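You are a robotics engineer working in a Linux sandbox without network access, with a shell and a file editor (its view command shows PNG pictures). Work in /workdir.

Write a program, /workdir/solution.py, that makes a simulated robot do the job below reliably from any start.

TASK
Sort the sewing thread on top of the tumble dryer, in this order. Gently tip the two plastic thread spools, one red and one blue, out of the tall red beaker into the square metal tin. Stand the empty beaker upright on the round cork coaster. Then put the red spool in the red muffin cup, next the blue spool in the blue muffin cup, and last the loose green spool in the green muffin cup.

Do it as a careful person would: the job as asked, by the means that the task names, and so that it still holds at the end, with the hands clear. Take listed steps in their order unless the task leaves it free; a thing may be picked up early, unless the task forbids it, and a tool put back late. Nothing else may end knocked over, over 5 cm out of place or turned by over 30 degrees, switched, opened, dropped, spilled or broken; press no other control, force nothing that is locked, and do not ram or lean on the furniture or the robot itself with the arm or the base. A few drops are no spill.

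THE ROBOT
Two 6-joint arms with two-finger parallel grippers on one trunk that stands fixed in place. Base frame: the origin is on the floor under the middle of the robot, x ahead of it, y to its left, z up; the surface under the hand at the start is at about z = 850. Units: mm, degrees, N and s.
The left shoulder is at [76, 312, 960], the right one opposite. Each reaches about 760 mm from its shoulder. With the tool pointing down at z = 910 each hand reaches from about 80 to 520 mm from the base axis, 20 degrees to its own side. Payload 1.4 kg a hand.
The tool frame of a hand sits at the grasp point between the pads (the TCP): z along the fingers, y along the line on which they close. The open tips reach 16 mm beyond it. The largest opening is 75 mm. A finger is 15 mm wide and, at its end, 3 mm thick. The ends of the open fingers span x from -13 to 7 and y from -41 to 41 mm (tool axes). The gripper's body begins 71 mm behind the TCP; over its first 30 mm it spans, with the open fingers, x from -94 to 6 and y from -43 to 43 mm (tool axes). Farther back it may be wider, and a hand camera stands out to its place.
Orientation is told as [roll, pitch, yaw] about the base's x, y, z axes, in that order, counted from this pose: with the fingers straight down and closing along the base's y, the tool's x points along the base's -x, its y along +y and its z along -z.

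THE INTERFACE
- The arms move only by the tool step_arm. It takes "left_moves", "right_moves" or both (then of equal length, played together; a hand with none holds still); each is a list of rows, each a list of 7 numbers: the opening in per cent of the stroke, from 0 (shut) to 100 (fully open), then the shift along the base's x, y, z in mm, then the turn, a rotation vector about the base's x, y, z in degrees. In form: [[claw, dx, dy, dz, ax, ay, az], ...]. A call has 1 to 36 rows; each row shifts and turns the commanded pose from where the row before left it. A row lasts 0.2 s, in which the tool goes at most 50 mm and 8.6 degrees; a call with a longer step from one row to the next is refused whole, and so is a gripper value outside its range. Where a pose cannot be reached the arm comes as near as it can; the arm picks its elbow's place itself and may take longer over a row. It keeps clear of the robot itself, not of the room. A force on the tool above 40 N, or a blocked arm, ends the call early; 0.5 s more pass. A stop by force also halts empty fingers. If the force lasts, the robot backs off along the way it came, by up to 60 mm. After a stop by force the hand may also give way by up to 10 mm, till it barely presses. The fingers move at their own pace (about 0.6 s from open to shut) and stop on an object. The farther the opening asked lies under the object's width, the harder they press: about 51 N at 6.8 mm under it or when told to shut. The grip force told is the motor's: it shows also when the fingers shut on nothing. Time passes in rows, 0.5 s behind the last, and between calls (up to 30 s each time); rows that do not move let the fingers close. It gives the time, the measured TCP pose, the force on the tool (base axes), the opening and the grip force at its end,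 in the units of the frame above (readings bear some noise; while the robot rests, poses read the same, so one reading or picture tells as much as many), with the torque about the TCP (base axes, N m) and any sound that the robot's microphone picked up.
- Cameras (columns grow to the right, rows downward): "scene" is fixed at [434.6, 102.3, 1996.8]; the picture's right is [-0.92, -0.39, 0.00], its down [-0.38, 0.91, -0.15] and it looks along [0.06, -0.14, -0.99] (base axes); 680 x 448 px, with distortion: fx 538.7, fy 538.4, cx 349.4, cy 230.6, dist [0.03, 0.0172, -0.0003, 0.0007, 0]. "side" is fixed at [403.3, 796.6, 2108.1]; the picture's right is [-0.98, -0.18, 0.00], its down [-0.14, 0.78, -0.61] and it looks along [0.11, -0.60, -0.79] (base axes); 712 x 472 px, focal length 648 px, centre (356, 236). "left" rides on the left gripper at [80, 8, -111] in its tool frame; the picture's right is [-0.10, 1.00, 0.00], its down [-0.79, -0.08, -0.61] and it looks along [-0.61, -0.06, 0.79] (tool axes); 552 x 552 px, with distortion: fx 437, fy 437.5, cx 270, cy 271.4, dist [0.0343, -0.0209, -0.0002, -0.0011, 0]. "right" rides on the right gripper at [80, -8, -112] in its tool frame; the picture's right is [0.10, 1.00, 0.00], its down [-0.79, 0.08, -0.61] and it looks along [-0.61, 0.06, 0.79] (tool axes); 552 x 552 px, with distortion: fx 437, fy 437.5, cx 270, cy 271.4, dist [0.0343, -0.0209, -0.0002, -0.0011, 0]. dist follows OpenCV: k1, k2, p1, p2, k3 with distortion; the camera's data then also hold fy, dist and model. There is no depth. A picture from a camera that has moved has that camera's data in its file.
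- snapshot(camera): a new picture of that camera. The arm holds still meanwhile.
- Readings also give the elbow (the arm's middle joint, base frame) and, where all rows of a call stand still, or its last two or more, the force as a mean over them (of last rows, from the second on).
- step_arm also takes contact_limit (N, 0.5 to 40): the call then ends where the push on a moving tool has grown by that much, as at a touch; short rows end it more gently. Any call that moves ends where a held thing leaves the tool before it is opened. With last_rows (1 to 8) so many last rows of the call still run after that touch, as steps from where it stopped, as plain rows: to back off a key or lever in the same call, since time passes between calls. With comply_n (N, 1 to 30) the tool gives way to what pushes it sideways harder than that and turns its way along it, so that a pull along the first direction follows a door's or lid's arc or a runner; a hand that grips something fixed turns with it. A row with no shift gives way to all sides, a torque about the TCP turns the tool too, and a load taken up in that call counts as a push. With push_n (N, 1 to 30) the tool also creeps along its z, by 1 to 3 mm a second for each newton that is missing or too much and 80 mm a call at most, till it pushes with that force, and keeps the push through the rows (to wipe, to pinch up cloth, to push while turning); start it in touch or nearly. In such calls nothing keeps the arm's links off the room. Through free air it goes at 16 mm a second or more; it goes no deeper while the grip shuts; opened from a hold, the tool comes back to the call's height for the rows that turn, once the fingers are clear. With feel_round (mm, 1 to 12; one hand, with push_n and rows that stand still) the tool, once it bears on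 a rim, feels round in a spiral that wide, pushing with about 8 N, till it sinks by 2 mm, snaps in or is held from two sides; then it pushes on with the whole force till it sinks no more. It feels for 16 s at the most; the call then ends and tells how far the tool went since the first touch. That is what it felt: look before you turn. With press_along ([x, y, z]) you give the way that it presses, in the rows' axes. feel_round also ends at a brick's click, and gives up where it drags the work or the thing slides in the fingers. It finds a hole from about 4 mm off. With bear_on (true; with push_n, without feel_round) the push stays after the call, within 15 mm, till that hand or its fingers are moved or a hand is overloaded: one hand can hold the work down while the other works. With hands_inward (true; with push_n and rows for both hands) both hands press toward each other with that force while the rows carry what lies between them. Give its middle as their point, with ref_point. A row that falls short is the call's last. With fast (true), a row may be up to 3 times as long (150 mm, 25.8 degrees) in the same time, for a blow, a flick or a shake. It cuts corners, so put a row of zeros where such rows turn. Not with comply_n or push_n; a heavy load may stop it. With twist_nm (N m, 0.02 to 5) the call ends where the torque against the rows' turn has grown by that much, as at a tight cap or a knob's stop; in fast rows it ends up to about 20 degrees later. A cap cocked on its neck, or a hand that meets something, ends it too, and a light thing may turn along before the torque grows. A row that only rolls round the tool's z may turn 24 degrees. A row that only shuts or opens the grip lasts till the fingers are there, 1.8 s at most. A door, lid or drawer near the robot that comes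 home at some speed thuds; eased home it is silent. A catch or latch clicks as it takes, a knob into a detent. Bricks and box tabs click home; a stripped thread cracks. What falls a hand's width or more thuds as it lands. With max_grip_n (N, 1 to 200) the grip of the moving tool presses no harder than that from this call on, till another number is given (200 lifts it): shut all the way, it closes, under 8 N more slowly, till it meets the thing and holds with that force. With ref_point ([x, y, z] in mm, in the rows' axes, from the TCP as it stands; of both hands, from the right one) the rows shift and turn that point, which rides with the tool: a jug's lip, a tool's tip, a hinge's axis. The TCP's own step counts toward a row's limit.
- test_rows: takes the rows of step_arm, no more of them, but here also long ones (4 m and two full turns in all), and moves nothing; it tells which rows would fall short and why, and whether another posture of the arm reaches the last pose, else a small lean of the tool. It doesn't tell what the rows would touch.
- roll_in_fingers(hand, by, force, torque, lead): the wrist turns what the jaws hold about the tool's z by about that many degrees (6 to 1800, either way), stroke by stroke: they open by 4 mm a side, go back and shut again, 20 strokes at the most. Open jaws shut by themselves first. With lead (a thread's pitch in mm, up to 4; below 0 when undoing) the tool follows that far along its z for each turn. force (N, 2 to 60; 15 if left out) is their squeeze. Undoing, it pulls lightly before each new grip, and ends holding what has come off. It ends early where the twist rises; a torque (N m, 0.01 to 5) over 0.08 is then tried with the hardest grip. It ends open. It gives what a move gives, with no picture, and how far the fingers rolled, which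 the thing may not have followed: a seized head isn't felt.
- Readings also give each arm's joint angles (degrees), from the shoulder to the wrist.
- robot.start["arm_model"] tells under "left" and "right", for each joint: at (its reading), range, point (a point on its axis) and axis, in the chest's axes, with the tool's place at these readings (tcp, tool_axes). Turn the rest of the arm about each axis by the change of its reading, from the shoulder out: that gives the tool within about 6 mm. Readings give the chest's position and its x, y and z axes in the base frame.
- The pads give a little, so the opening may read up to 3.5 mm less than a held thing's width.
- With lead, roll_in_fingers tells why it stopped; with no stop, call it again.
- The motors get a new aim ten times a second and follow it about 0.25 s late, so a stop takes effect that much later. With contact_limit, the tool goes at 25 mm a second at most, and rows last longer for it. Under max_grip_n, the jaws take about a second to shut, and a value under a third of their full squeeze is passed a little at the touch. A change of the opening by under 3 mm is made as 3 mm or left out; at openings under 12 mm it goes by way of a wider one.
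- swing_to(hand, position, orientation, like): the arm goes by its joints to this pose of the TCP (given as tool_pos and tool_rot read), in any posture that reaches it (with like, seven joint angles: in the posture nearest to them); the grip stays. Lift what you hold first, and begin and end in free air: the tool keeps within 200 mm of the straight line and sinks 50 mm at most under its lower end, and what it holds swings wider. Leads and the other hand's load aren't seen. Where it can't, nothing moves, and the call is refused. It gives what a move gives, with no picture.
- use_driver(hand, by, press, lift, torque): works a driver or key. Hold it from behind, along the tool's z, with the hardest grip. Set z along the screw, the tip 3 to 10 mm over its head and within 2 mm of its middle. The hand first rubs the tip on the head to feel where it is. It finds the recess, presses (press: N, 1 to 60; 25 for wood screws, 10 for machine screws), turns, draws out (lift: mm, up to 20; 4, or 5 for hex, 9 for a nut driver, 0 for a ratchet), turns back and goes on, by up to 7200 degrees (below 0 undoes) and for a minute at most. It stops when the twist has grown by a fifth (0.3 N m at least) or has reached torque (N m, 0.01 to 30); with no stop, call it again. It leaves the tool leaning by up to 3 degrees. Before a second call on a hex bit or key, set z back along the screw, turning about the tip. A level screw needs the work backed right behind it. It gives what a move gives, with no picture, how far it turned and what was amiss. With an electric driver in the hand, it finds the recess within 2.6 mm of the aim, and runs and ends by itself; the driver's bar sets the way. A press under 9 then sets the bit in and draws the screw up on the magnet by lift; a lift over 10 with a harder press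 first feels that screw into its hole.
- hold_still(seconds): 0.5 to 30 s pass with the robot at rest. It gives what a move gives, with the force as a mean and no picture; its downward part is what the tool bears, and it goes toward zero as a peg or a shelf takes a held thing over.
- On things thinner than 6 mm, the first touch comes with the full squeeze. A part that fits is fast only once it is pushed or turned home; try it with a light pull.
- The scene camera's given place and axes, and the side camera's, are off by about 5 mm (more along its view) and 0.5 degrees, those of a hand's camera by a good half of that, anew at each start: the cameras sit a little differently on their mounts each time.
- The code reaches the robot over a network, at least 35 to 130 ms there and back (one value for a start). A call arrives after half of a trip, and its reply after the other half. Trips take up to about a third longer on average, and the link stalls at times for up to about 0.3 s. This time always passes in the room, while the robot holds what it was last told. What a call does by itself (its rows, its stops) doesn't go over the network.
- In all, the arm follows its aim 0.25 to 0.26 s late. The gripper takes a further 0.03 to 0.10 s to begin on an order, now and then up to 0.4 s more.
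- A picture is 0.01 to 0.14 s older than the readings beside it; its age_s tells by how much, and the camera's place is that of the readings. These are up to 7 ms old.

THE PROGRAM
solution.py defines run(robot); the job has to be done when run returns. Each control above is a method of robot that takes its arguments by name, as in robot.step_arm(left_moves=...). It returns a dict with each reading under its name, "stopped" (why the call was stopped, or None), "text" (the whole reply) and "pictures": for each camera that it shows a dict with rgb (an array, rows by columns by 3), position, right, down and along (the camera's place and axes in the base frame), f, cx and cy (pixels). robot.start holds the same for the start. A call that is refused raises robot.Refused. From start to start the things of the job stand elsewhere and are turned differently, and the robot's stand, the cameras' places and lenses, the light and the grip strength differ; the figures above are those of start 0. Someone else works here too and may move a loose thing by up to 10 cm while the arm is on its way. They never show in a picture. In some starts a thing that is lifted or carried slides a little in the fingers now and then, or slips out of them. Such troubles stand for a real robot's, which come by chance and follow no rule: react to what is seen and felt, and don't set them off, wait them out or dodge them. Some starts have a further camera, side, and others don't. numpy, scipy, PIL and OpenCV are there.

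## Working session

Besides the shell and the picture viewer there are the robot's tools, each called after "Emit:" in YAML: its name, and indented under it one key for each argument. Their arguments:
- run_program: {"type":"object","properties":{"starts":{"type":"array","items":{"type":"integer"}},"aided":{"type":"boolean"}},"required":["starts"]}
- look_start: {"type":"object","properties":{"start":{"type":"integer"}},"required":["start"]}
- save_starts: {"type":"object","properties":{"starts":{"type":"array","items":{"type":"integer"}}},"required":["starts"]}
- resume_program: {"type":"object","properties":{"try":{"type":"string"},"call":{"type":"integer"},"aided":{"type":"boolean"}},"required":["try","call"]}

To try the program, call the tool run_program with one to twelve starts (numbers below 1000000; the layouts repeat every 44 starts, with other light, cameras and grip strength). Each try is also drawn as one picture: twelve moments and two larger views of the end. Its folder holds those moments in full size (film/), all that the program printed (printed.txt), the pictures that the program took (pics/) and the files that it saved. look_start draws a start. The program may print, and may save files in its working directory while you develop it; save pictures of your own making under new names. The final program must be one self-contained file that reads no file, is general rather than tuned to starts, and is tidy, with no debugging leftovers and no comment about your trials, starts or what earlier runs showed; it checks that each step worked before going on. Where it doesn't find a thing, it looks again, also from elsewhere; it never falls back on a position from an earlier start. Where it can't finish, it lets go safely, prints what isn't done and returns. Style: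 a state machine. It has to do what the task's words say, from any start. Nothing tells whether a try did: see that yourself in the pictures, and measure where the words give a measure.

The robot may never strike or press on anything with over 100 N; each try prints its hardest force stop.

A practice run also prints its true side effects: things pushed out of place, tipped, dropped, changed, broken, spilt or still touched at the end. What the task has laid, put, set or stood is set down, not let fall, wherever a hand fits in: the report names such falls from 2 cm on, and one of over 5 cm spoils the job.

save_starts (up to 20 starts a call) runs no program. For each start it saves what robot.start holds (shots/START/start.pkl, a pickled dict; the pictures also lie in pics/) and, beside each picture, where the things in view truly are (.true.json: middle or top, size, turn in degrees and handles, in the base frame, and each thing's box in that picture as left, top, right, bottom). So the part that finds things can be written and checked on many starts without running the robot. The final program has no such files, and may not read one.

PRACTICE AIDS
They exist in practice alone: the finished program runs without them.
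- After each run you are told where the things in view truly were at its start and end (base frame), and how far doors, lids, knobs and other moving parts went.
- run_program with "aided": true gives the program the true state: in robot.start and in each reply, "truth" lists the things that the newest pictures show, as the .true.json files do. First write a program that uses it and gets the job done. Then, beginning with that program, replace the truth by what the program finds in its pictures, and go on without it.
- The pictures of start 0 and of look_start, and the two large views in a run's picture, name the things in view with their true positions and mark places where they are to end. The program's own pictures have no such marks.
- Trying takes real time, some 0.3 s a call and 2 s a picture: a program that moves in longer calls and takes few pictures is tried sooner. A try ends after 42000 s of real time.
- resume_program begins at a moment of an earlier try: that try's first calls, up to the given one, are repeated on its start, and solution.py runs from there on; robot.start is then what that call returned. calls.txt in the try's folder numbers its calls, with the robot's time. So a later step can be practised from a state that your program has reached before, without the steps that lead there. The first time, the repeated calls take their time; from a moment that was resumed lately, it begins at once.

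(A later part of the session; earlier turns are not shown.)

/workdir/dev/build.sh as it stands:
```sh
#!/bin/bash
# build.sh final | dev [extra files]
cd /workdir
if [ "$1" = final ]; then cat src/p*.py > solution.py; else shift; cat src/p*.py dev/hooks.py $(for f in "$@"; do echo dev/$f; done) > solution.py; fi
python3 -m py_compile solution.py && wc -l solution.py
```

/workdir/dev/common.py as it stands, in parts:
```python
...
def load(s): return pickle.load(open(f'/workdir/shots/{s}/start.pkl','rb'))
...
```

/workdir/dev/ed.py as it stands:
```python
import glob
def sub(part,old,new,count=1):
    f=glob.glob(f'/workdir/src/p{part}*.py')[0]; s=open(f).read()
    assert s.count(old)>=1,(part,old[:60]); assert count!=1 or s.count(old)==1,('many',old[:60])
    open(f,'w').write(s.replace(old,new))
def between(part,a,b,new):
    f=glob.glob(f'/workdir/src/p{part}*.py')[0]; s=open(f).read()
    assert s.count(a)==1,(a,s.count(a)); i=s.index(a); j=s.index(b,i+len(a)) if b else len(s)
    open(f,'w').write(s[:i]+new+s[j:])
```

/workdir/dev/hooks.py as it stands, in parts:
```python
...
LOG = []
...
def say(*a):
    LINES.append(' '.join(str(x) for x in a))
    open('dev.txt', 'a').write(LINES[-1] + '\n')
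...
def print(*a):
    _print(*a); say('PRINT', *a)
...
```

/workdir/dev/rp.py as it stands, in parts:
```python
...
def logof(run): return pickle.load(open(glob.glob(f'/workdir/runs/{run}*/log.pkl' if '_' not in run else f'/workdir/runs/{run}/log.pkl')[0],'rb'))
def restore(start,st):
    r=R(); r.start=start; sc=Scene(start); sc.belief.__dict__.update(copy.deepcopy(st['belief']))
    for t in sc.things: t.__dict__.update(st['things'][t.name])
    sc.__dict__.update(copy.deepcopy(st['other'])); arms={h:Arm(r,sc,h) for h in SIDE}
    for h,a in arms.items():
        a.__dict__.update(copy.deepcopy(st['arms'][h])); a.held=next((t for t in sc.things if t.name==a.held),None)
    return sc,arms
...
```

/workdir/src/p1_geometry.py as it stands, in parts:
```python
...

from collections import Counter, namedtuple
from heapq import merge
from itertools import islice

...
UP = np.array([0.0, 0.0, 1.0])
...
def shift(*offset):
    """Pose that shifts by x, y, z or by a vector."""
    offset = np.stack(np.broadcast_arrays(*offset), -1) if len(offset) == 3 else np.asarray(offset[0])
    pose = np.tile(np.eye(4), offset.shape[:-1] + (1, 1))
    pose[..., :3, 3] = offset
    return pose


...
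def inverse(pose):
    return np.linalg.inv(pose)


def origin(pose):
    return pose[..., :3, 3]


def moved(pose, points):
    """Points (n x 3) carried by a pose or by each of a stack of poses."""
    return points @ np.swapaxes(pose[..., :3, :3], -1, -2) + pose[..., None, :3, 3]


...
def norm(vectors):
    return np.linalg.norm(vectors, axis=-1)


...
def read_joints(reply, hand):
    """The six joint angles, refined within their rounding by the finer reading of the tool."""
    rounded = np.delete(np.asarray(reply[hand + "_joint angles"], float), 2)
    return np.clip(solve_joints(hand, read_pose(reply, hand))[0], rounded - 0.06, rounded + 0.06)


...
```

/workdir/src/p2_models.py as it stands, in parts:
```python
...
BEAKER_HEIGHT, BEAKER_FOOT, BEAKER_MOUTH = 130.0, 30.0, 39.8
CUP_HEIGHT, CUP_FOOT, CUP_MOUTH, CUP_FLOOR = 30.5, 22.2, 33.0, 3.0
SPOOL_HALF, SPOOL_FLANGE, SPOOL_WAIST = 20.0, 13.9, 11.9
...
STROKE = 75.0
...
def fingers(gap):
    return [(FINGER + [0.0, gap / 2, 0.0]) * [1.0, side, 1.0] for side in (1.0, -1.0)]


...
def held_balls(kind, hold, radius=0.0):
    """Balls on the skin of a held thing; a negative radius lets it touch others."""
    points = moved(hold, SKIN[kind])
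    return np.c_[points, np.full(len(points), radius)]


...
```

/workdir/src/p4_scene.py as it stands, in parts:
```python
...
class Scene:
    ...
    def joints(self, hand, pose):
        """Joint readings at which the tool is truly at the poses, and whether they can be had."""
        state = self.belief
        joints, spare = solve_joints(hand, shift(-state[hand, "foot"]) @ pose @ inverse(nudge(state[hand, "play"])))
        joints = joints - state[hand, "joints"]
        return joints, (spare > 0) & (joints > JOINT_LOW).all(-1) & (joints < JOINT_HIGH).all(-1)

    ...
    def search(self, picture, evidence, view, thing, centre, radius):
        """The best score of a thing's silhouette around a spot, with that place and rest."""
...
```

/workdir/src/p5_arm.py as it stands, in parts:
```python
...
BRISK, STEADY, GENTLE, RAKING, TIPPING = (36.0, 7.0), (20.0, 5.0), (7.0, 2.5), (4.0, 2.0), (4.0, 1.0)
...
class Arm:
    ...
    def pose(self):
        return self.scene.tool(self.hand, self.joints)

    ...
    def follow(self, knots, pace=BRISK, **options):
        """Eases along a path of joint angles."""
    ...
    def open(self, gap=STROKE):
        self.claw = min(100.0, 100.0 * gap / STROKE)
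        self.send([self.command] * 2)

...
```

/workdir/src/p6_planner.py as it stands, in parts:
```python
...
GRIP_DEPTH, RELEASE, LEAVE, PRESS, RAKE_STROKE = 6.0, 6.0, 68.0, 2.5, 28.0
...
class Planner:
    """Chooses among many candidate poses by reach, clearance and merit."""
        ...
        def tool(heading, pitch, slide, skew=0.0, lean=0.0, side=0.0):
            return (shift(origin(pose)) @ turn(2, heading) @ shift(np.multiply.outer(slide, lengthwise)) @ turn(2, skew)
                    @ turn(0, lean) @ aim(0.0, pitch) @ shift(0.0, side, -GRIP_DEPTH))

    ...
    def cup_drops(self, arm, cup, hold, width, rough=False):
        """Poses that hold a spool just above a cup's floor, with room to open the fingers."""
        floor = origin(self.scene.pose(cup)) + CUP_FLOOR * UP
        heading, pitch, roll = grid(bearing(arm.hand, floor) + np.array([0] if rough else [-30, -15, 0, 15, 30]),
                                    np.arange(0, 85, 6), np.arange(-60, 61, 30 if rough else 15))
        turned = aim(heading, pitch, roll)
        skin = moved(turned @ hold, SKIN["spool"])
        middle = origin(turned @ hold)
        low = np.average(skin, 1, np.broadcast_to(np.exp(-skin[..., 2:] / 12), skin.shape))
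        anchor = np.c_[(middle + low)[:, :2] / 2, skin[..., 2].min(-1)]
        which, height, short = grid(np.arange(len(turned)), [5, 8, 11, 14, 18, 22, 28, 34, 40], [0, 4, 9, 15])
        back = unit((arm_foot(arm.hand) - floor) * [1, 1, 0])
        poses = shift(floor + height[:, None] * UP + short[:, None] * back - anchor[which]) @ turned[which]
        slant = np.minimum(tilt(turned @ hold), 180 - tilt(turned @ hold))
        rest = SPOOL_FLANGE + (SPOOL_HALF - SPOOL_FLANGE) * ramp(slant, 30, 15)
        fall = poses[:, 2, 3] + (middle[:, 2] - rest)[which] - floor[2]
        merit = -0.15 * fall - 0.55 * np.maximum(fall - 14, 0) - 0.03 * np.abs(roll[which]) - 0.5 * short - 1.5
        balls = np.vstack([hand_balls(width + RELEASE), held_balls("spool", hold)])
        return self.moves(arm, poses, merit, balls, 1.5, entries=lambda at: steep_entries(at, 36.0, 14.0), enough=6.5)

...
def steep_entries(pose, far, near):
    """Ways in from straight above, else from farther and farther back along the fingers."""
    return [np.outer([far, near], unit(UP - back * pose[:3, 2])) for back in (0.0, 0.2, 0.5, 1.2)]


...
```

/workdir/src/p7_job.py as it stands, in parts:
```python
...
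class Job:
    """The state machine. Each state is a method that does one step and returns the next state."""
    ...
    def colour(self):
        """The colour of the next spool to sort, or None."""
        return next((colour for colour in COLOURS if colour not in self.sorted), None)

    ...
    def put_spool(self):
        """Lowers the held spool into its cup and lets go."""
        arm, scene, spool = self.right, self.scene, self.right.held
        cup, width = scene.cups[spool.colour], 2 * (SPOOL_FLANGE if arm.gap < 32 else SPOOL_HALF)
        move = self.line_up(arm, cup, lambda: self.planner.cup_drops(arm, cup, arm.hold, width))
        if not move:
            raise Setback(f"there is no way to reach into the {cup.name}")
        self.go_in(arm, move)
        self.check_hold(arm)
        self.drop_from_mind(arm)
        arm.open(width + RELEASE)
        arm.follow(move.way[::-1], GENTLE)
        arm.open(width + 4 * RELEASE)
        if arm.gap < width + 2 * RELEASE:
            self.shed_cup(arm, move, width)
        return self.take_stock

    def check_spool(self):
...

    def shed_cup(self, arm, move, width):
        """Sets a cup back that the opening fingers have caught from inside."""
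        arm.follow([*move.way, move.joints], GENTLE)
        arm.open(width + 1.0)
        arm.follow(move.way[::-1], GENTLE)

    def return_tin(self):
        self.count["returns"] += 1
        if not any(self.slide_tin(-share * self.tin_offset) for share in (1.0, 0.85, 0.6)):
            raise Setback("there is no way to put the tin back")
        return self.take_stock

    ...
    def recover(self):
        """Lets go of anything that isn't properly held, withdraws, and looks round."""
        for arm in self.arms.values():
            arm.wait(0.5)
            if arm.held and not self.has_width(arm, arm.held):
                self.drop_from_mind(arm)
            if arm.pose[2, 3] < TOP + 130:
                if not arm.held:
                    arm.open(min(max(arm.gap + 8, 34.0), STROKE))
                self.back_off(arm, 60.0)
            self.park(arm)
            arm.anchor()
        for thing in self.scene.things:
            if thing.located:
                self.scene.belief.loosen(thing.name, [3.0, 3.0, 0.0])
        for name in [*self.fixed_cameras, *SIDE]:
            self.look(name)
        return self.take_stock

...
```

View /workdir/dev/z.png

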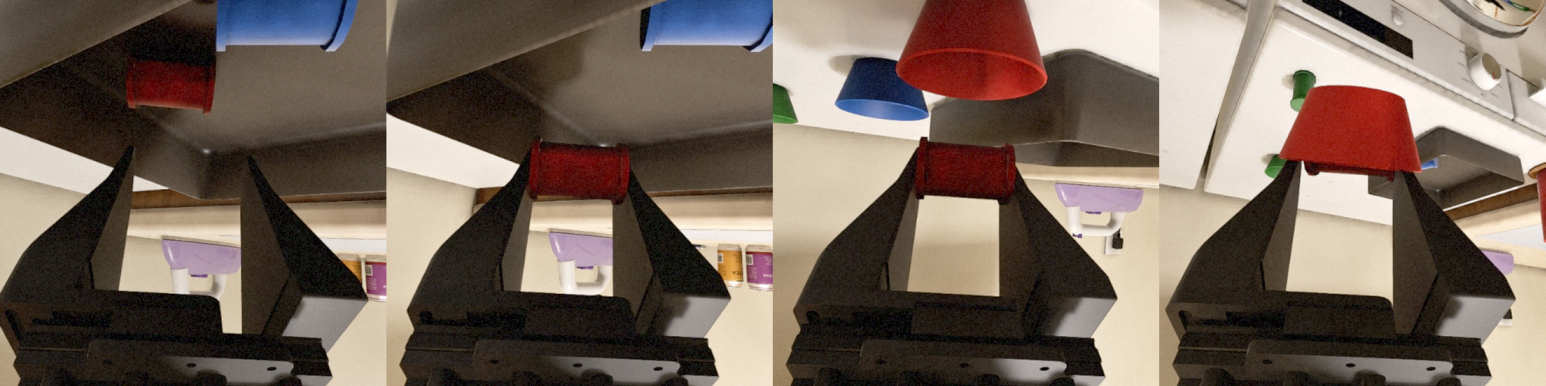

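```bash
cd /workdir; grep -n "def spool_grips" -A40 src/p6*.py | sed -n 1,42p; grep -n "def moves" -A26 src/p6*.py; sed -n 83,125p src/p2*.py
```

```text
270:    def spool_grips(self, arm, spool, cup):
271-        """Yields grips on a spool, best first, rated also by how low they can let it go in a cup."""
272-        pose, yaw = self.scene.pose(spool), self.scene.belief[spool.name][2]
273-        floor = moved(pose, SKETCH["spool"])[:, 2].min()
274-        inward = 8 * unit((origin(self.scene.pose(self.scene.tin)) - origin(pose)) * [1, 1, 0])
275-        inward *= self.scene.in_tin(spool)
276-        lengthwise = np.array([1.0, 0.0, 0.0]) if spool.lying else UP
277-
278-        def tool(heading, pitch, slide, skew=0.0, lean=0.0, side=0.0):
279-            return (shift(origin(pose)) @ turn(2, heading) @ shift(np.multiply.outer(slide, lengthwise)) @ turn(2, skew)
280-                    @ turn(0, lean) @ aim(0.0, pitch) @ shift(0.0, side, -GRIP_DEPTH))
281-
282-        def grips(width, gap, headings, pitches, slides, skews=(0,), leans=(0,), sides=(0,)):
283-            outlooks = np.array([[self.outlook(arm, cup, seated(inverse(tool(headings[0], pitch, slide)) @ pose), width)
284-                                  for slide in slides] for pitch in pitches])
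285-            heading, skew, lean, side, i, j = grid(headings, skews, leans, sides, range(len(pitches)), range(len(slides)))
286-            poses = tool(heading, np.array(pitches)[i], np.array(slides)[j], skew, lean, side)
287-            between = np.array(grid([-7.0, 7.0], np.linspace(-gap / 2, gap / 2, 11), [16.0])).T
288-            rise = np.maximum(floor + 2.0 - moved(poses, between * [1, 1 + 6 / gap, 1])[..., 2].min(-1), 0.0)
289-            poses = shift(rise[:, None] * UP) @ poses
290-            shallow = rise * (1.0 if width == thick else 0.5)
291-            merit = (outlooks[i, j] - 0.05 * np.abs(lean) - 0.08 * np.abs(skew) - 0.1 * np.abs(side) - 0.15 * shallow
292-                     - 0.5 * np.maximum(shallow - 4, 0) - 0.06 * np.abs(np.array(slides)[j]))
293-            usable = (self.room_at(moved(poses, between), 0.0, [spool]).min(-1) > 0) & (shallow < 8) & np.isfinite(merit)
294-            return self.moves(arm, poses[usable], merit[usable], hand_balls(gap), -0.5, enough=6.0, gap=gap,
295-                              entries=lambda at: [[far + inward, near] for far, near in steep_entries(at, 48.0, 22.0)])
296-
297-        thick, long = 2 * SPOOL_FLANGE, 2 * SPOOL_HALF
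298-        if spool.lying:
299-            pitches, slides, lengthways = np.arange(42, 92, 7), (-6, 0, 6), (yaw, yaw + 180)
300-            kinds = [grips(thick, thick + 18, lengthways, pitches, slides, (-24, -12, 0, 12, 24), (-10, 0, 10), (-4, 0, 4)),
301-                     grips(thick, thick + 8, lengthways, pitches, slides, (-20, -10, 0, 10, 20), (-20, -10, 0, 10, 20),
302-                           (-6, -4, -2, 0, 2, 4, 6)),
303-                     grips(long, long + 14, (yaw + 90, yaw - 90), pitches, (0,), (-16, -8, 0, 8, 16), (-10, 0, 10), (-3, 0, 3))]
304-        else:
305-            headings = bearing(arm.hand, origin(pose)) + np.arange(-90, 91, 15)
306-            kinds = [grips(thick, gap, headings, np.arange(36, 91, 9), (1, 6, 11)) for gap in (thick + 22, thick + 10)]
307-        return merge(*kinds, key=lambda move: -move.merit)
308-
309-    def outlook(self, arm, cup, hold, width):
310-        """The merit of the best drop into a cup with a given hold; remembered while the cup stays."""
94:    def moves(self, arm, poses, merit, balls, need, entries=None, sequel=(), skip=(), enough=10.0, gap=None):
95-        """Yields the poses that can be had, best first.
96-
97-        Each comes with the first clear way in among entries(pose), which are chains of offsets,
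98-        and with the joint angles for the offsets of the sequel, which has to be clear as well.
99-        """
100-        joints, reachable = self.scene.joints(arm.hand, poses)
101-        lined_up = ramp(norm(norm(poses[:, :3, :3] - arm.pose[:3, :3])), 0.14, 0.07)
102-        merit = merit - 1.5 * strain(joints) - 0.01 * norm(joints - arm.joints) + 2.0 * lined_up
103-        order = np.flatnonzero(reachable)
104-        order = order[np.argsort(-merit[order])]
105-        waiting = []
106-        for first in range(0, len(order), BATCH):
107-            batch = order[first:first + BATCH]
108-            batch = batch[self.room(arm, joints[batch], balls[::-7], skip) >= need]
109-            room = self.room(arm, joints[batch], balls, skip)
110-            waiting += [(merit[i] + min(r, enough), i, r) for i, r in zip(batch, room) if r >= need]
111-            waiting.sort()
112-            rivals = merit[order[first + BATCH]] + enough if first + BATCH < len(order) else -np.inf
113-            while waiting and waiting[-1][0] >= rivals:
114-                worth, index, clearance = waiting.pop()
115-                for entry in entries(poses[index]) if entries else [[0 * UP]]:
116-                    way, possible = self.scene.joints(arm.hand, shift(np.array([*entry, 0 * UP, *sequel])) @ poses[index])
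117-                    possible &= way[:, 2] > min(joints[index, 2] - 2, EASY_ELBOW)
118-                    if possible.all() and self.room(arm, along(way, 0.6), balls, skip).min() >= min(clearance - 1, need + 2):
119-                        yield Move(poses[index], joints[index], way[:len(entry)], way[len(entry) + 1:], clearance, worth, gap)
120-                        break
# A finger's edges in the tool frame, y counted outwards from its pad.
FINGER_EDGES = [
    [(7, 0, -70), (7, 0, 16), (-7, 0, 16), (-45, 3, -20), (-100, 3, -60)],
    [(7, 32, -70), (7, 21.5, -45), (7, 7.5, -11.5), (7, 3, 16), (-7, 3, 16), (-45, 7, -20), (-100, 18, -66)],
]
FINGER = np.vstack([along(edge, 4.5) for edge in FINGER_EDGES])
PALM = np.array(grid(np.linspace(-94, 6, 9), np.linspace(-43, 43, 7), [-71.0])).T
# Balls (x, y, z, radius) that cover the gripper's body, the camera and the camera's stick.
BODY_BALLS = np.array([(-44, 0, -105, 31), (-44, 0, -140, 31), (-44, 0, -175, 42), (87, 0, -118, 18),
                       (87, 9, -118, 16), (87, -9, -118, 16), (55, 0, -118, 9), (35, 0, -118, 9),
                       (15, 0, -118, 9), (-5, 0, -118, 9)], float)


def fingers(gap):
    return [(FINGER + [0.0, gap / 2, 0.0]) * [1.0, side, 1.0] for side in (1.0, -1.0)]


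def hand_solids(gap):
    return fingers(gap) + [PALM * [1.0, 1.5, 1.0] + [4.0, 0.0, 0.0]]


def hand_balls(gap):
    points = np.vstack(fingers(gap) + [PALM])
    return np.vstack([np.c_[points, np.zeros(len(points))], BODY_BALLS])


def held_balls(kind, hold, radius=0.0):
    """Balls on the skin of a held thing; a negative radius lets it touch others."""
    points = moved(hold, SKIN[kind])
    return np.c_[points, np.full(len(points), radius)]


def finger_outline():
    """Points on the edges of the open fingers that the hand's camera sees, and their directions."""
    corners = np.array([(7, 58.77, -45), (7, 44.75, -11.52), (7, 40.08, 15.08), (7, 37.29, 15.08),
                        (-5.19, 37.29, 15.08), (-45, 40.37, -20)])
    points, directions = [], []
    for side in (1.0, -1.0):
        mirrored = corners * [1.0, side, 1.0]
        for start, end, count in zip(mirrored, mirrored[1:], (8, 6, 1, 4, 8)):
            points.append(np.linspace(start, end, count + 2)[1:-1])
            directions.append(np.tile(side * unit(end - start), (count, 1)))
    return np.vstack(points), np.vstack(directions)
```

```bash
cd /workdir/dev; python3 - <<'EOF'
import glob,re
n=0
for f in sorted(glob.glob('/workdir/runs/0[12][0-9]_*/dev.txt')):
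    run=f.split('/')[-2]
    if run<'012': continue
    L=open(f).read().split('\n'); gap=None; st=''
    for l in L:
        if l.startswith('=='): st=l.split()[1]
        m=re.search(r'close gap ([\d.]+)',l)
        if m and st=='take_spool': gap=float(m[1])
        if st=='put_spool' and ' in(' in l:
            n+=1
            if gap>32: print(run[:3],run[9:],gap,l.strip()[:130])
print(n)
EOF
```

```text
017 100 40.2 #77 in(3) [ 465.7 -156.6  889.5] head -11 pitch 54 lean 0 gap None room 2.7 merit 1.1 miss [-0.7  0.1 -1.9]
017 107 39.6 #74 in(3) [ 498.8 -129.9  889. ] head 36 pitch 48 lean 0 gap None room 2.3 merit -2.0 miss [-1.3 -0.3 -1.5]
124
```

```bash
cd /workdir/dev; cat > e_tmp.py <<'EOF'
from ed import *
sub(1,"from collections import Counter, namedtuple\n","from collections import Counter, namedtuple\nfrom contextlib import suppress\n")
sub(7,'''        arm.open(width + RELEASE)
        arm.follow(move.way[::-1], GENTLE)
        arm.open(width + 4 * RELEASE)
        if arm.gap < width + 2 * RELEASE:
            self.shed_cup(arm, move, width)
        return self.take_stock
''','''        self.leave_cup(arm, move, width)
        return self.take_stock

    def leave_cup(self, arm, move, width):
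        """Opens the fingers and draws them out; a cup that they have caught from inside is set back."""
        for _ in range(4):
            arm.open(width + RELEASE)
            arm.follow(move.way[::-1], GENTLE)
            arm.open(width + 4 * RELEASE)
            if arm.gap > width + 3 * RELEASE:
                return
            arm.follow([*move.way, move.joints], GENTLE)
            with suppress(Setback):
                arm.open(width + 1.0)
            arm.follow(move.way[-1:], GENTLE)
''')
between(7,'    def shed_cup(','    def return_tin(','')
sub(7,'''                if not arm.held:
                    arm.open(min(max(arm.gap + 8, 34.0), STROKE))''','''                if not arm.held and arm.claw == 0:
                    arm.open(min(max(arm.gap + 8, 34.0), STROKE))''')
EOF
python3 e_tmp.py; rm e_tmp.py; cat hooks.py | head -70; grep -n "def steep_entries" -A10 ../src/p6*.py
```

```text
# ---- development hooks ----
import pickle, time, copy, traceback
np.set_printoptions(suppress=True, precision=1, linewidth=200)
LOG = []
LINES = []
def say(*a):
    LINES.append(' '.join(str(x) for x in a))
    open('dev.txt', 'a').write(LINES[-1] + '\n')
_print = print
def print(*a):
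    _print(*a); say('PRINT', *a)
def things_of(T): return T['things'] if isinstance(T, dict) else T or []
class Recorder:
    def __init__(s, robot):
        s.r = robot; s.start = robot.start; s.Refused = robot.Refused; s.n = 0; s.truth = robot.start.get('truth'); s.last = robot.start; s.known = {}
        s.watch(s.truth)
    def watch(s, T):
        for t in things_of(T):
            if not any(k in t['name'] for k in ('spool', 'beaker', 'coaster', 'tin', 'muffin')): continue
            old = s.known.setdefault(t['name'], []); c = np.array(t['centre'])
            if not any(norm(c - o) < 3.5 for o in old):
                old.append(c)
                if s.n: say('      true', t['name'].split()[-1], c.astype(int), 'yaw', t.get('yaw'), 'tilt', t.get('tilt'))
    def __getattr__(s, name):
        def call(**kw):
            if s.n > 1500: raise RuntimeError('too long')
            r = getattr(s.r, name)(**kw); s.n += 1
            if r.get('truth') is not None: s.truth = r['truth']; s.watch(s.truth)
            if 'time_s' in r: s.last = r
            LOG.append(('call', s.n, name, kw, r))
            snd = [l[:150] for l in r.get('text', '').split('\n') if 'sound' in l.lower() or 'heard' in l.lower()]
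            if snd or r.get('stopped'): say('  #%d' % s.n, 'STOP' if r.get('stopped') else '', r.get('stopped') or '', *snd)
            return r
        return call
def state_of(sc, arms):
    return dict(belief=copy.deepcopy(sc.belief.__dict__), things={t.name: dict(t.__dict__) for t in sc.things},
                other=copy.deepcopy({k: getattr(sc, k) for k in ('mounts', 'last_joints', 'mount_known', 'counter_edge')}),
                arms={h: dict(copy.deepcopy({k: v for k, v in a.__dict__.items() if k not in ('robot', 'scene', 'held')}), held=a.held.name if a.held else None) for h, a in arms.items()})
SHORT = lambda t: ''.join(w[0] for w in t.name.split()) if ' ' in t.name else t.name[:3]
_look = Job.look
def look(self, camera):
    st = state_of(self.scene, self.arms); arm = self.arms.get(camera); seen = []
    if arm: pre, hold = arm.pose, arm.hold
    before = {t: self.scene.spot(t).copy() for t in self.scene.things if t.located}
    try: seen = _look(self, camera)
    finally: LOG.append(('look', self.robot.n, camera, st, state_of(self.scene, self.arms), [t.name for t in seen]))
    def d(t):
        mv = 99 if t not in before else norm(self.scene.spot(t) - before[t])
        return SHORT(t) + ('' if mv < 2.5 else ('+new' if t not in before else '+%.0f' % mv) + str(self.scene.belief[t.name].round().astype(int))) + ('F' if t.filled else '') + ('S' if t.kind == 'spool' and t.colour != 'green' and not t.lying else '')
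    j = step_between(pre, arm.pose) if arm else np.zeros(6)
    say('  #%d %s:' % (self.robot.n, camera), *map(d, seen), *['MISSING-' + SHORT(t) for t in self.scene.things if t.missing], ('jump %s' % j[:3]) if norm(j[:3]) > 2 else '',
        ('hold %s' % step_between(hold, arm.hold)) if arm and arm.held and arm.hold is not hold else '')
    return seen
Job.look = look
_go = Job.go_in
def go_in(self, arm, m):
    n = self.robot.n; r = _go(self, arm, m); z = m.pose[:3, 2]
    say('  #%d in(%d)' % (self.robot.n, self.robot.n - n), origin(m.pose), 'head %.0f pitch %.0f lean %.0f' % (np.degrees(np.arctan2(z[1], z[0])), tilt(m.pose) - 90, np.degrees(np.arcsin(m.pose[2, 1]))),
        'gap', m.gap and round(m.gap), 'room %.1f merit %.1f' % (m.room, m.merit), 'miss', origin(arm.pose) - origin(m.pose)); return r
Job.go_in = go_in
_close = Arm.close
def close(self, force):
    _close(self, force); say('  #%d close gap %.1f force %s' % (self.robot.n, self.gap, self.robot.last[self.hand + '_finger_force']))
Arm.close = close
def _wrap(name):
    f = getattr(Job, name)
    def g(self):
        say('== %s #%d t=%s' % (name, self.robot.n, self.robot.last.get('time_s')))
404:def steep_entries(pose, far, near):
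405-    """Ways in from straight above, else from farther and farther back along the fingers."""
406-    return [np.outer([far, near], unit(UP - back * pose[:3, 2])) for back in (0.0, 0.2, 0.5, 1.2)]
407-
408-
409-def seated(hold):
410-    """A spool's pose in the tool frame once the pads have centred it and squared it up."""
411-    axis = hold[:3, 2] * ([0, 1, 0] if abs(hold[1, 2]) > 0.75 else [1, 0, 1])
412-    return shift(origin(hold) * [1, 0, 1]) @ turn(2, np.degrees(np.arctan2(axis[1], axis[0]))) @ turn(
413-        1, np.degrees(np.arccos(unit(axis)[2])))
```

```bash
cd /workdir/dev; python3 - <<'EOF'
import glob,pickle
G=[]
for f in sorted(glob.glob('/workdir/runs/01[67]_*/log.pkl')):
    L=pickle.load(open(f,'rb'))[1]
    for c in L:
        if c[0]=='call' and c[2]=='step_arm' and 'right_moves' in c[3]:
            m=c[3]['right_moves']; g=m[-1][0]*.75
            if len(m)==2 and (abs(g-51.8)<.1 or abs(g-64)<.1): G.append(round(c[4]['right_finger_gap']-g,1))
print(len(G),sorted(G)[:8],sorted(G)[-3:])
EOF
cat > ends.py <<'EOF'


# ---- forced end grips (development only) ----
_grips = Planner.spool_grips
def spool_grips(self, arm, spool, cup):
    moves = list(islice(_grips(self, arm, spool, cup), 400))
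    ends = [m._replace(merit=m.merit + 8) for m in moves if abs(m.gap - 54) < 0.5 and m.room > 2]
    return iter(ends[:10] or moves[:10])
Planner.spool_grips = spool_grips
_leave = Job.leave_cup
def leave_cup(self, arm, move, width):
    if width > 35 and self.colour == 'blue':
        say('FAULT deeper'); arm.follow([self.scene.joints(arm.hand, shift(-9 * UP) @ move.pose)[0]], GENTLE); say('   at', origin(arm.pose) - origin(move.pose))
    n = self.robot.n
    try: _leave(self, arm, move, width)
    finally: say('  leave', width, self.robot.n - n, [round(c[4]['right_finger_gap'], 1) for c in LOG if c[0] == 'call' and c[1] > n])
Job.leave_cup = leave_cup
EOF
cd ..; dev/build.sh dev ends.py
```

```text
60 [-19.4, -16.6, -0.5, -0.5, -0.5, -0.5, -0.5, -0.5] [0.6, 0.6, 0.6]
2086 solution.py
```

```bash
cd /workdir/dev; sed -n 62,80p ../src/p2*.py; python3 - <<'EOF'
from rp import *
for run,n0 in (('017_start100',77),('017_start107',74)):
    start,L=logof(run)
    l=[l for l in L if l[0]=='look' and l[1]<n0][-1]; sc,arms=restore(start,l[4]); cup=sc.cups[arms['right'].held.colour]; hold=arms['right'].hold
    for c in L:
        if c[0]=='call' and n0<=c[1]<n0+8 and c[2]=='step_arm':
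            j=read_joints(c[4],'right'); g=c[4]['right_finger_gap']; P=inverse(sc.pose(cup))@sc.tool('right',j)
            tips=moved(P,np.array([(x,s*(g/2+3),16) for s in (1,-1) for x in (7,-7)]))
            print(c[1],'claw',round(c[3]['right_moves'][-1][0]*.75,1),'gap',g,c[4]['right_finger_force'],'tcp',origin(P),'tips r',norm(tips[:,:2]),'z',tips[:,2],'spool',origin(P@hold),c[4].get('stopped'))
EOF
```

```text
    straight = TIN_HALF - TIN_CORNER
    return outside(np.abs(points[..., 0]) - straight, np.abs(points[..., 1]) - straight) - TIN_CORNER


def distance_to(kind, points):
    """Signed distance to a shape of points given in its frame."""
    radius, z = np.hypot(points[..., 0], points[..., 1]), points[..., 2]
    if kind == "tin":
        wall = np.abs(beyond_tin_wall(points) + TIN_WALL / 2) - TIN_WALL / 2
        return outside(wall, z - TIN_HEIGHT)
    if kind == "cup":
        wall = np.abs(radius + 0.7 - np.interp(z, [0, CUP_HEIGHT], [CUP_FOOT, CUP_MOUTH])) - 0.7
        return np.minimum(outside(wall, z - CUP_HEIGHT), outside(radius - CUP_FOOT, z - CUP_FLOOR))
    if kind == "beaker":
        wall = radius - np.interp(z, [0, BEAKER_HEIGHT], [BEAKER_FOOT, BEAKER_MOUTH])
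        return outside(wall, np.abs(z - BEAKER_HEIGHT / 2) - BEAKER_HEIGHT / 2)
    if kind == "coaster":
        return outside(radius - COASTER_RADIUS, z - COASTER_HEIGHT)
    return outside(radius - SPOOL_FLANGE, np.abs(z) - SPOOL_HALF)
77 claw 0.0 gap 39.6 10.8 tcp [-3.6  0.6 37.6] tips r [22.7 25.4 22.9 25.5] z [20.5 28.6 20.6 28.8] spool [-0.7  0.1 28.9] None
78 claw 46.0 gap 44.7 0.1 tcp [-3.6  0.8 37.5] tips r [25.4 27.8 25.3 27.7] z [20.4 28.5 20.5 28.7] spool [-0.7  0.2 28.8] None
79 claw 46.0 gap 44.7 0.1 tcp [-4.6 -0.1 73.6] tips r [24.4 26.5 26.4 28.3] z [56.4 64.5 56.6 64.8] spool [-1.7 -0.7 64.9] None
80 claw 64.0 gap 47.4 0.0 tcp [-4.1  0.6 74.8] tips r [26.4 28.6 27.  29.1] z [57.7 65.9 57.8 66. ] spool [-1.2 -0.  66.1] None
81 claw 64.0 gap 47.4 0.0 tcp [-3.9 -0.7 41.5] tips r [25.2 27.7 28.2 30.4] z [24.3 32.5 24.6 32.7] spool [-1.  -1.3 32.8] None
82 claw 41.0 gap 42.0 10.7 tcp [-3.4 -0.3 41.1] tips r [23.  25.9 25.  27.6] z [24.  32.2 24.1 32.3] spool [-0.4 -0.9 32.4] None
83 claw 41.0 gap 42.0 11.0 tcp [-3.6  1.4 74.3] tips r [24.8 27.2 23.2 25.8] z [57.2 65.4 57.2 65.4] spool [-0.6  0.9 65.6] None
84 claw 75.0 gap 75.0 0.0 tcp [-37.9   1.   92.5] tips r [54.  44.3 62.4 54.2] z [75.4 77.8 75.7 78.2] spool [-39.    1.2  83.4] None
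74 claw 0.0 gap 39.6 15.0 tcp [-2.6 -1.3 37.5] tips r [23.5 26.7 22.4 25.8] z [20.9 30.2 20.9 30.2] spool [-1.3 -0.3 33.1] None
75 claw 46.0 gap 44.5 0.1 tcp [-2.6 -1.5 37.2] tips r [25.7 28.7 25.  28. ] z [20.6 29.9 20.6 29.9] spool [-1.3 -0.5 32.8] None
76 claw 46.0 gap 44.5 0.1 tcp [-1.8  0.2 72.2] tips r [26.8 30.2 24.3 28.1] z [55.6 64.9 55.6 64.9] spool [-0.5  1.2 67.8] None
77 claw 64.0 gap 44.6 0.1 tcp [-2.   0.1 73.1] tips r [26.9 30.2 24.3 27.9] z [56.6 65.9 56.5 65.8] spool [-0.7  1.1 68.8] None
78 claw 64.0 gap 44.6 0.1 tcp [-1.3 -1.2 37.5] tips r [25.5 28.9 25.7 29.1] z [21.  30.3 20.8 30.1] spool [ 0.  -0.2 33.1] None
79 claw 41.0 gap 40.0 7.3 tcp [-1.  -1.5 37.8] tips r [22.8 26.5 23.8 27.5] z [21.3 30.6 21.1 30.4] spool [ 0.3 -0.5 33.4] None
80 claw 41.0 gap 40.0 6.7 tcp [-2.2  0.7 71.8] tips r [25.3 28.9 21.4 25.6] z [55.2 64.5 55.1 64.4] spool [-0.9  1.7 67.4] None
81 claw 75.0 gap 75.0 0.1 tcp [-32.3 -23.5  92.5] tips r [59.9 50.6 59.9 50.6] z [75.3 77.7 75.7 78.1] spool [-33.1 -24.1  87.9] None
```

```bash
cd /workdir/dev; cat > margins.py <<'EOF'
from rp import *
R=[]
for f in sorted(glob.glob('/workdir/runs/01[678]_*/log.pkl')):
    run=f.split('/')[-2]; start,L=logof(run); lastlook=None; st=None
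    for c in L:
        if c[0]=='look': lastlook=c
        if c[0]=='state': st=c[2]
        if c[0]=='call' and st=='put_spool' and c[2]=='step_arm' and 'right_moves' in c[3]:
            m=c[3]['right_moves']; g=m[-1][0]*.75
            if len(m)==2 and (abs(g-33.8)<.1 or abs(g-46)<.1) and not np.any(np.abs(np.array(m)[:,1:])>1e-6):
                sc,arms=restore(start,lastlook[4]); a=arms['right']
                if not a.held: continue
                P=inverse(sc.pose(sc.cups[a.held.colour]))@sc.tool('right',read_joints(c[4],'right'))
                d=[]
                for F in fingers(g):
                    X=moved(P,F); X=X[X[:,2]<CUP_HEIGHT]
                    d.append((np.interp(X[:,2],[0,CUP_HEIGHT],[CUP_FOOT,CUP_MOUTH])-4.1-norm(X[:,:2])).min() if len(X) else 9)
                R.append((round(float(np.mean(d)),1),round(g),round(c[4]['right_finger_gap']-g,1),round(float(origin(P@a.hold)[2])),a.held.colour[0]))
R.sort(); print(len(R)); print(R[:16]); print(np.percentile([r[0] for r in R],[10,25,50,75]),np.percentile([r[3] for r in R],[10,25,50,75,90]))
EOF
python3 margins.py; grep -n "def outlook" -A10 ../src/p6*.py; grep -n "def room_at" -A24 ../src/p6*.py
```

```text
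75
[(-0.7, 46, -1.5, 33, 'r'), (-0.7, 46, -1.3, 29, 'r'), (-0.1, 34, 0.2, 30, 'b'), (1.3, 34, 0.1, 26, 'b'), (1.5, 34, 0.1, 29, 'b'), (2.6, 34, 0.5, 31, 'b'), (2.8, 34, -0.3, 29, 'r'), (2.9, 34, 0.2, 32, 'g'), (2.9, 34, 0.4, 33, 'r'), (3.0, 34, 0.0, 30, 'b'), (3.4, 34, 0.2, 32, 'b'), (3.5, 34, -0.4, 30, 'g'), (3.5, 34, -0.3, 30, 'b'), (3.5, 34, 0.5, 29, 'b'), (3.6, 34, 0.0, 29, 'r'), (3.6, 34, 0.5, 28, 'r')]
[2.9 3.9 5.1 6.7] [29.  30.  32.  34.5 40.2]
309:    def outlook(self, arm, cup, hold, width):
310-        """The merit of the best drop into a cup with a given hold; remembered while the cup stays."""
311-        spot, known = self.outlooks.get(cup, (np.inf, {}))
312-        if norm(self.scene.spot(cup) - spot) > 8:
313-            spot, known = self.outlooks[cup] = self.scene.spot(cup), {}
314-        key = (*origin(hold).round(), *np.round(20 * hold[:3, 2] * np.sign(hold[:3, 2] @ [0.1, 1, 1])))
315-        if key not in known:
316-            known[key] = next((move.merit for move in self.cup_drops(arm, cup, hold, width, rough=True)), -np.inf)
317-        return known[key]
318-
319-    def cup_drops(self, arm, cup, hold, width, rough=False):
25:    def room_at(self, points, radii, skip=()):
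26-        """Distance of balls from the top, the counter beside it and the things, up to AMPLE."""
27-        height = points[..., 2] - TOP - radii
28-        counter = outside(self.scene.counter_edge - points[..., 1], points[..., 2] - TOP - COUNTER_HEIGHT)
29-        room = np.minimum(np.minimum(FLOOR_EASE * height, counter - radii), AMPLE)
30-        radii = np.broadcast_to(radii, room.shape)
31-        for thing in self.scene.things:
32-            if thing.located and thing not in skip:
33-                pose = self.scene.pose(thing)
34-                corners = moved(pose, SKETCH[thing.kind])
35-                gaps = np.maximum(corners.min(0) - points, points - corners.max(0))
36-                near = np.maximum(np.maximum(gaps[..., 0], gaps[..., 1]), gaps[..., 2]) < np.maximum(room, 0) + radii
37-                local = moved(inverse(pose), points[near])
38-                distance = distance_to(thing.kind, local) - radii[near]
39-                if thing is self.scene.tin:
40-                    distance = np.minimum(distance, np.maximum(FLOOR_EASE * (height[near] - TIN_WALL), beyond_tin_wall(local)))
41-                elif thing.kind == "spool" and thing.lying:
42-                    shoved = distance_to("spool", np.abs(local) + [0.0, SHOVE, 0.0]) - radii[near]
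43-                    distance = np.maximum(distance, np.minimum(0.3 * shoved, shoved))
44-                room[near] = np.minimum(room[near], distance)
45-        return room
46-
47-    def room(self, arm, joints, balls, skip=()):
48-        """Least clearance of the hand, its load and the forearm at each set of joint angles."""
49-        hand = moved(self.scene.tool(arm.hand, joints), balls[:, :3])
```

```bash
cd /workdir/dev; cat > e_tmp.py <<'EOF'
from ed import *
sub(2,"CUP_HEIGHT, CUP_FOOT, CUP_MOUTH, CUP_FLOOR = 30.5, 22.2, 33.0, 3.0","CUP_HEIGHT, CUP_FOOT, CUP_MOUTH, CUP_FLOOR, CUP_WALL = 30.5, 22.2, 33.0, 3.0, 4.0")
sub(2,"wall = np.abs(radius + 0.7 - np.interp(z, [0, CUP_HEIGHT], [CUP_FOOT, CUP_MOUTH])) - 0.7","wall = np.abs(radius + CUP_WALL / 2 - np.interp(z, [0, CUP_HEIGHT], [CUP_FOOT, CUP_MOUTH])) - CUP_WALL / 2")
sub(6,'''held_balls("spool", hold)])
        return self.moves(arm, poses, merit, balls, 1.5, entries=lambda at: steep_entries(at, 36.0, 14.0), enough=6.5)''','''held_balls("spool", hold, -PRESS)])
        return self.moves(arm, poses, merit, balls, 1.8, entries=lambda at: steep_entries(at, 36.0, 14.0), enough=6.5)''')
sub(6,"Poses that hold a spool just above a cup's floor, with room to open the fingers.","Poses that hold a spool just above a cup's floor; it may touch the wall, but the opening fingers not.")
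EOF
python3 e_tmp.py; rm e_tmp.py; grep -n "PRESS" ../src/*.py | cut -c1-150; cd ..; dev/build.sh final; cd dev; (for a in "0 5 10" "16 21 23" "24 26 27" "34 38 39"; do timeout 560 python3 mock.py $a > /tmp/m_${a// /_}.txt 2>&1 & done; wait); cat /tmp/m_*_*_*.txt | grep -v "^Done" | cut -c1-190
```

```text
../src/p6_planner.py:11:GRIP_DEPTH, RELEASE, LEAVE, PRESS, RAKE_STROKE = 6.0, 6.0, 68.0, 2.5, 28.0
../src/p6_planner.py:336:        balls = np.vstack([hand_balls(width + RELEASE), held_balls("spool", hold, -PRESS)])
../src/p6_planner.py:397:            poses = shift(np.outer(heights[0] - PRESS, UP)) @ poses
1983 solution.py
0 DBPStFtpctFtpctpcR. ['lip 13 [-7. -6.] flow -113', 'r d0 z31', 'b d1 z31', 'g d0 z28'] tin 0 calls 102 looks 52 t 244 cpu 37
5 BPStFtpctFtpctpc. ['lip 13 [18.  5.] flow -107', 'r d0 z31', 'b d0 z32', 'g d0 z29'] tin 0 calls 85 looks 42 t 196 cpu 101
10 BPStFtpctpctpc. ['lip 22 [-21. -37.] flow 50', 'r d1 z30', 'b d1 z31', 'g d2 z32'] tin 0 calls 78 looks 40 t 172 cpu 29
16 BPStFtpctpctpc. ['lip 22 [15. -3.] flow -94', 'r d0 z32', 'b d0 z32', 'g d2 z48'] tin 0 calls 78 looks 40 t 178 cpu 36
21 BPStFtpctFtFtpctpc. ['lip 15 [30.  9.] flow -108', 'r d0 z32', 'b d2 z31', 'g d2 z48'] tin 0 calls 92 looks 44 t 207 cpu 150
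23 DBPStFtpctFtFtpctpcR. ['lip 15 [-31.  -3.] flow -106', 'r d0 z31', 'b d0 z29', 'g d10 z37'] tin 0 calls 109 looks 54 t 257 cpu 74
24 BPStFtpctpctpc. ['lip 20 [-15.  26.] flow -108', 'r d0 z32', 'b d2 z31', 'g d2 z48'] tin 0 calls 78 looks 40 t 180 cpu 64
26 DBPStFtFtpctFtpctpcR. ['lip 13 [21.  7.] flow -109', 'r d0 z30', 'b d2 z31', 'g d2 z48'] tin 0 calls 112 looks 54 t 270 cpu 155
27 BPStFtpctFtpctpc. ['lip 14 [-6. 16.] flow -104', 'r d0 z31', 'b d1 z31', 'g d10 z37'] tin 0 calls 85 looks 42 t 199 cpu 46
34 DBPStpctFtpctpcR. ['lip 15 [24.  1.] flow -105', 'r d1 z31', 'b d0 z31', 'g d2 z52'] tin 0 calls 97 looks 50 t 235 cpu 64
38 BPStFtpctFtFtFtpctpc. ['lip 13 [ 8. -4.] flow -105', 'r d0 z31', 'b d2 z31', 'g d2 z53'] tin 0 calls 99 looks 46 t 233 cpu 129
39 BPStFtpctFtpctpc. ['lip 13 [  6. -17.] flow -104', 'r d0 z31', 'b d1 z32', 'g d2 z48'] tin 0 calls 85 looks 42 t 192 cpu 44
```

```bash
cd /workdir/dev; head -12 mock.py | cut -c1-160; cp ../solution.py /tmp/new_solution.py; cp ../runs/023_start845197/solution.py ../solution.py; (for a in "16 27" "23 24" "34 39" "38"; do timeout 560 python3 mock.py $a > /tmp/o_${a// /_}.txt 2>&1 & done; wait); cat /tmp/o_[0-9]*.txt | grep -v "^Done" | cut -c1-190; cp /tmp/new_solution.py ../solution.py
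```

```text
from t4 import *
import traceback
class Mock:
    class Refused(Exception): pass
    def __init__(s,n):
        s.start=load(n); T=truth(n); s.rng=np.random.default_rng(n); s.t=0; s.n=0
        s.P={h:read_pose(s.start,h) for h in SIDE}; s.gap={h:75. for h in SIDE}; s.held={}
        s.X={k.replace('_',' '):shift(T[k][0]+float(__import__('os').environ.get('DX',0)),T[k][1],TOP+(20 if 'spool' in k else 0))@turn(2,T['tin_yaw'] if k=='ti
        s.tin0=origin(s.X['tin']).copy(); s.incup={}; s.notes=[]
    def reply(s):
        r={'stopped':None}
        for h,P in s.P.items():
16 BPStFtpctpctpc. ['lip 22 [15. -3.] flow -94', 'r d0 z32', 'b d0 z32', 'g d2 z48'] tin 0 calls 78 looks 40 t 178 cpu 37
27 BPStFtpctFtpctpc. ['lip 14 [-6. 16.] flow -104', 'r d0 z31', 'b d1 z31', 'g d10 z37'] tin 0 calls 85 looks 42 t 199 cpu 87
23 DBPStFtpctFtFtpctpcR. ['lip 15 [-31.  -3.] flow -106', 'r d0 z31', 'b d0 z29', 'g d10 z37'] tin 0 calls 109 looks 54 t 257 cpu 126
24 BPStFtpctpctpc. ['lip 20 [-15.  26.] flow -108', 'r d0 z32', 'b d2 z31', 'g d2 z48'] tin 0 calls 78 looks 40 t 180 cpu 29
34 DBPStpctFtpctpcR. ['lip 15 [24.  1.] flow -105', 'r d1 z31', 'b d0 z31', 'g d2 z52'] tin 0 calls 97 looks 50 t 235 cpu 65
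39 BPStFtpctFtpctpc. ['lip 13 [  6. -17.] flow -104', 'r d0 z31', 'b d1 z32', 'g d2 z48'] tin 0 calls 85 looks 42 t 192 cpu 58
38 BPStFtpctFtFtFtpctpc. ['lip 13 [ 8. -4.] flow -105', 'r d0 z31', 'b d2 z31', 'g d2 z53'] tin 0 calls 99 looks 46 t 233 cpu 134
```

```bash
cd /workdir; dev/build.sh dev ends.py
```

```text
2086 solution.py
```

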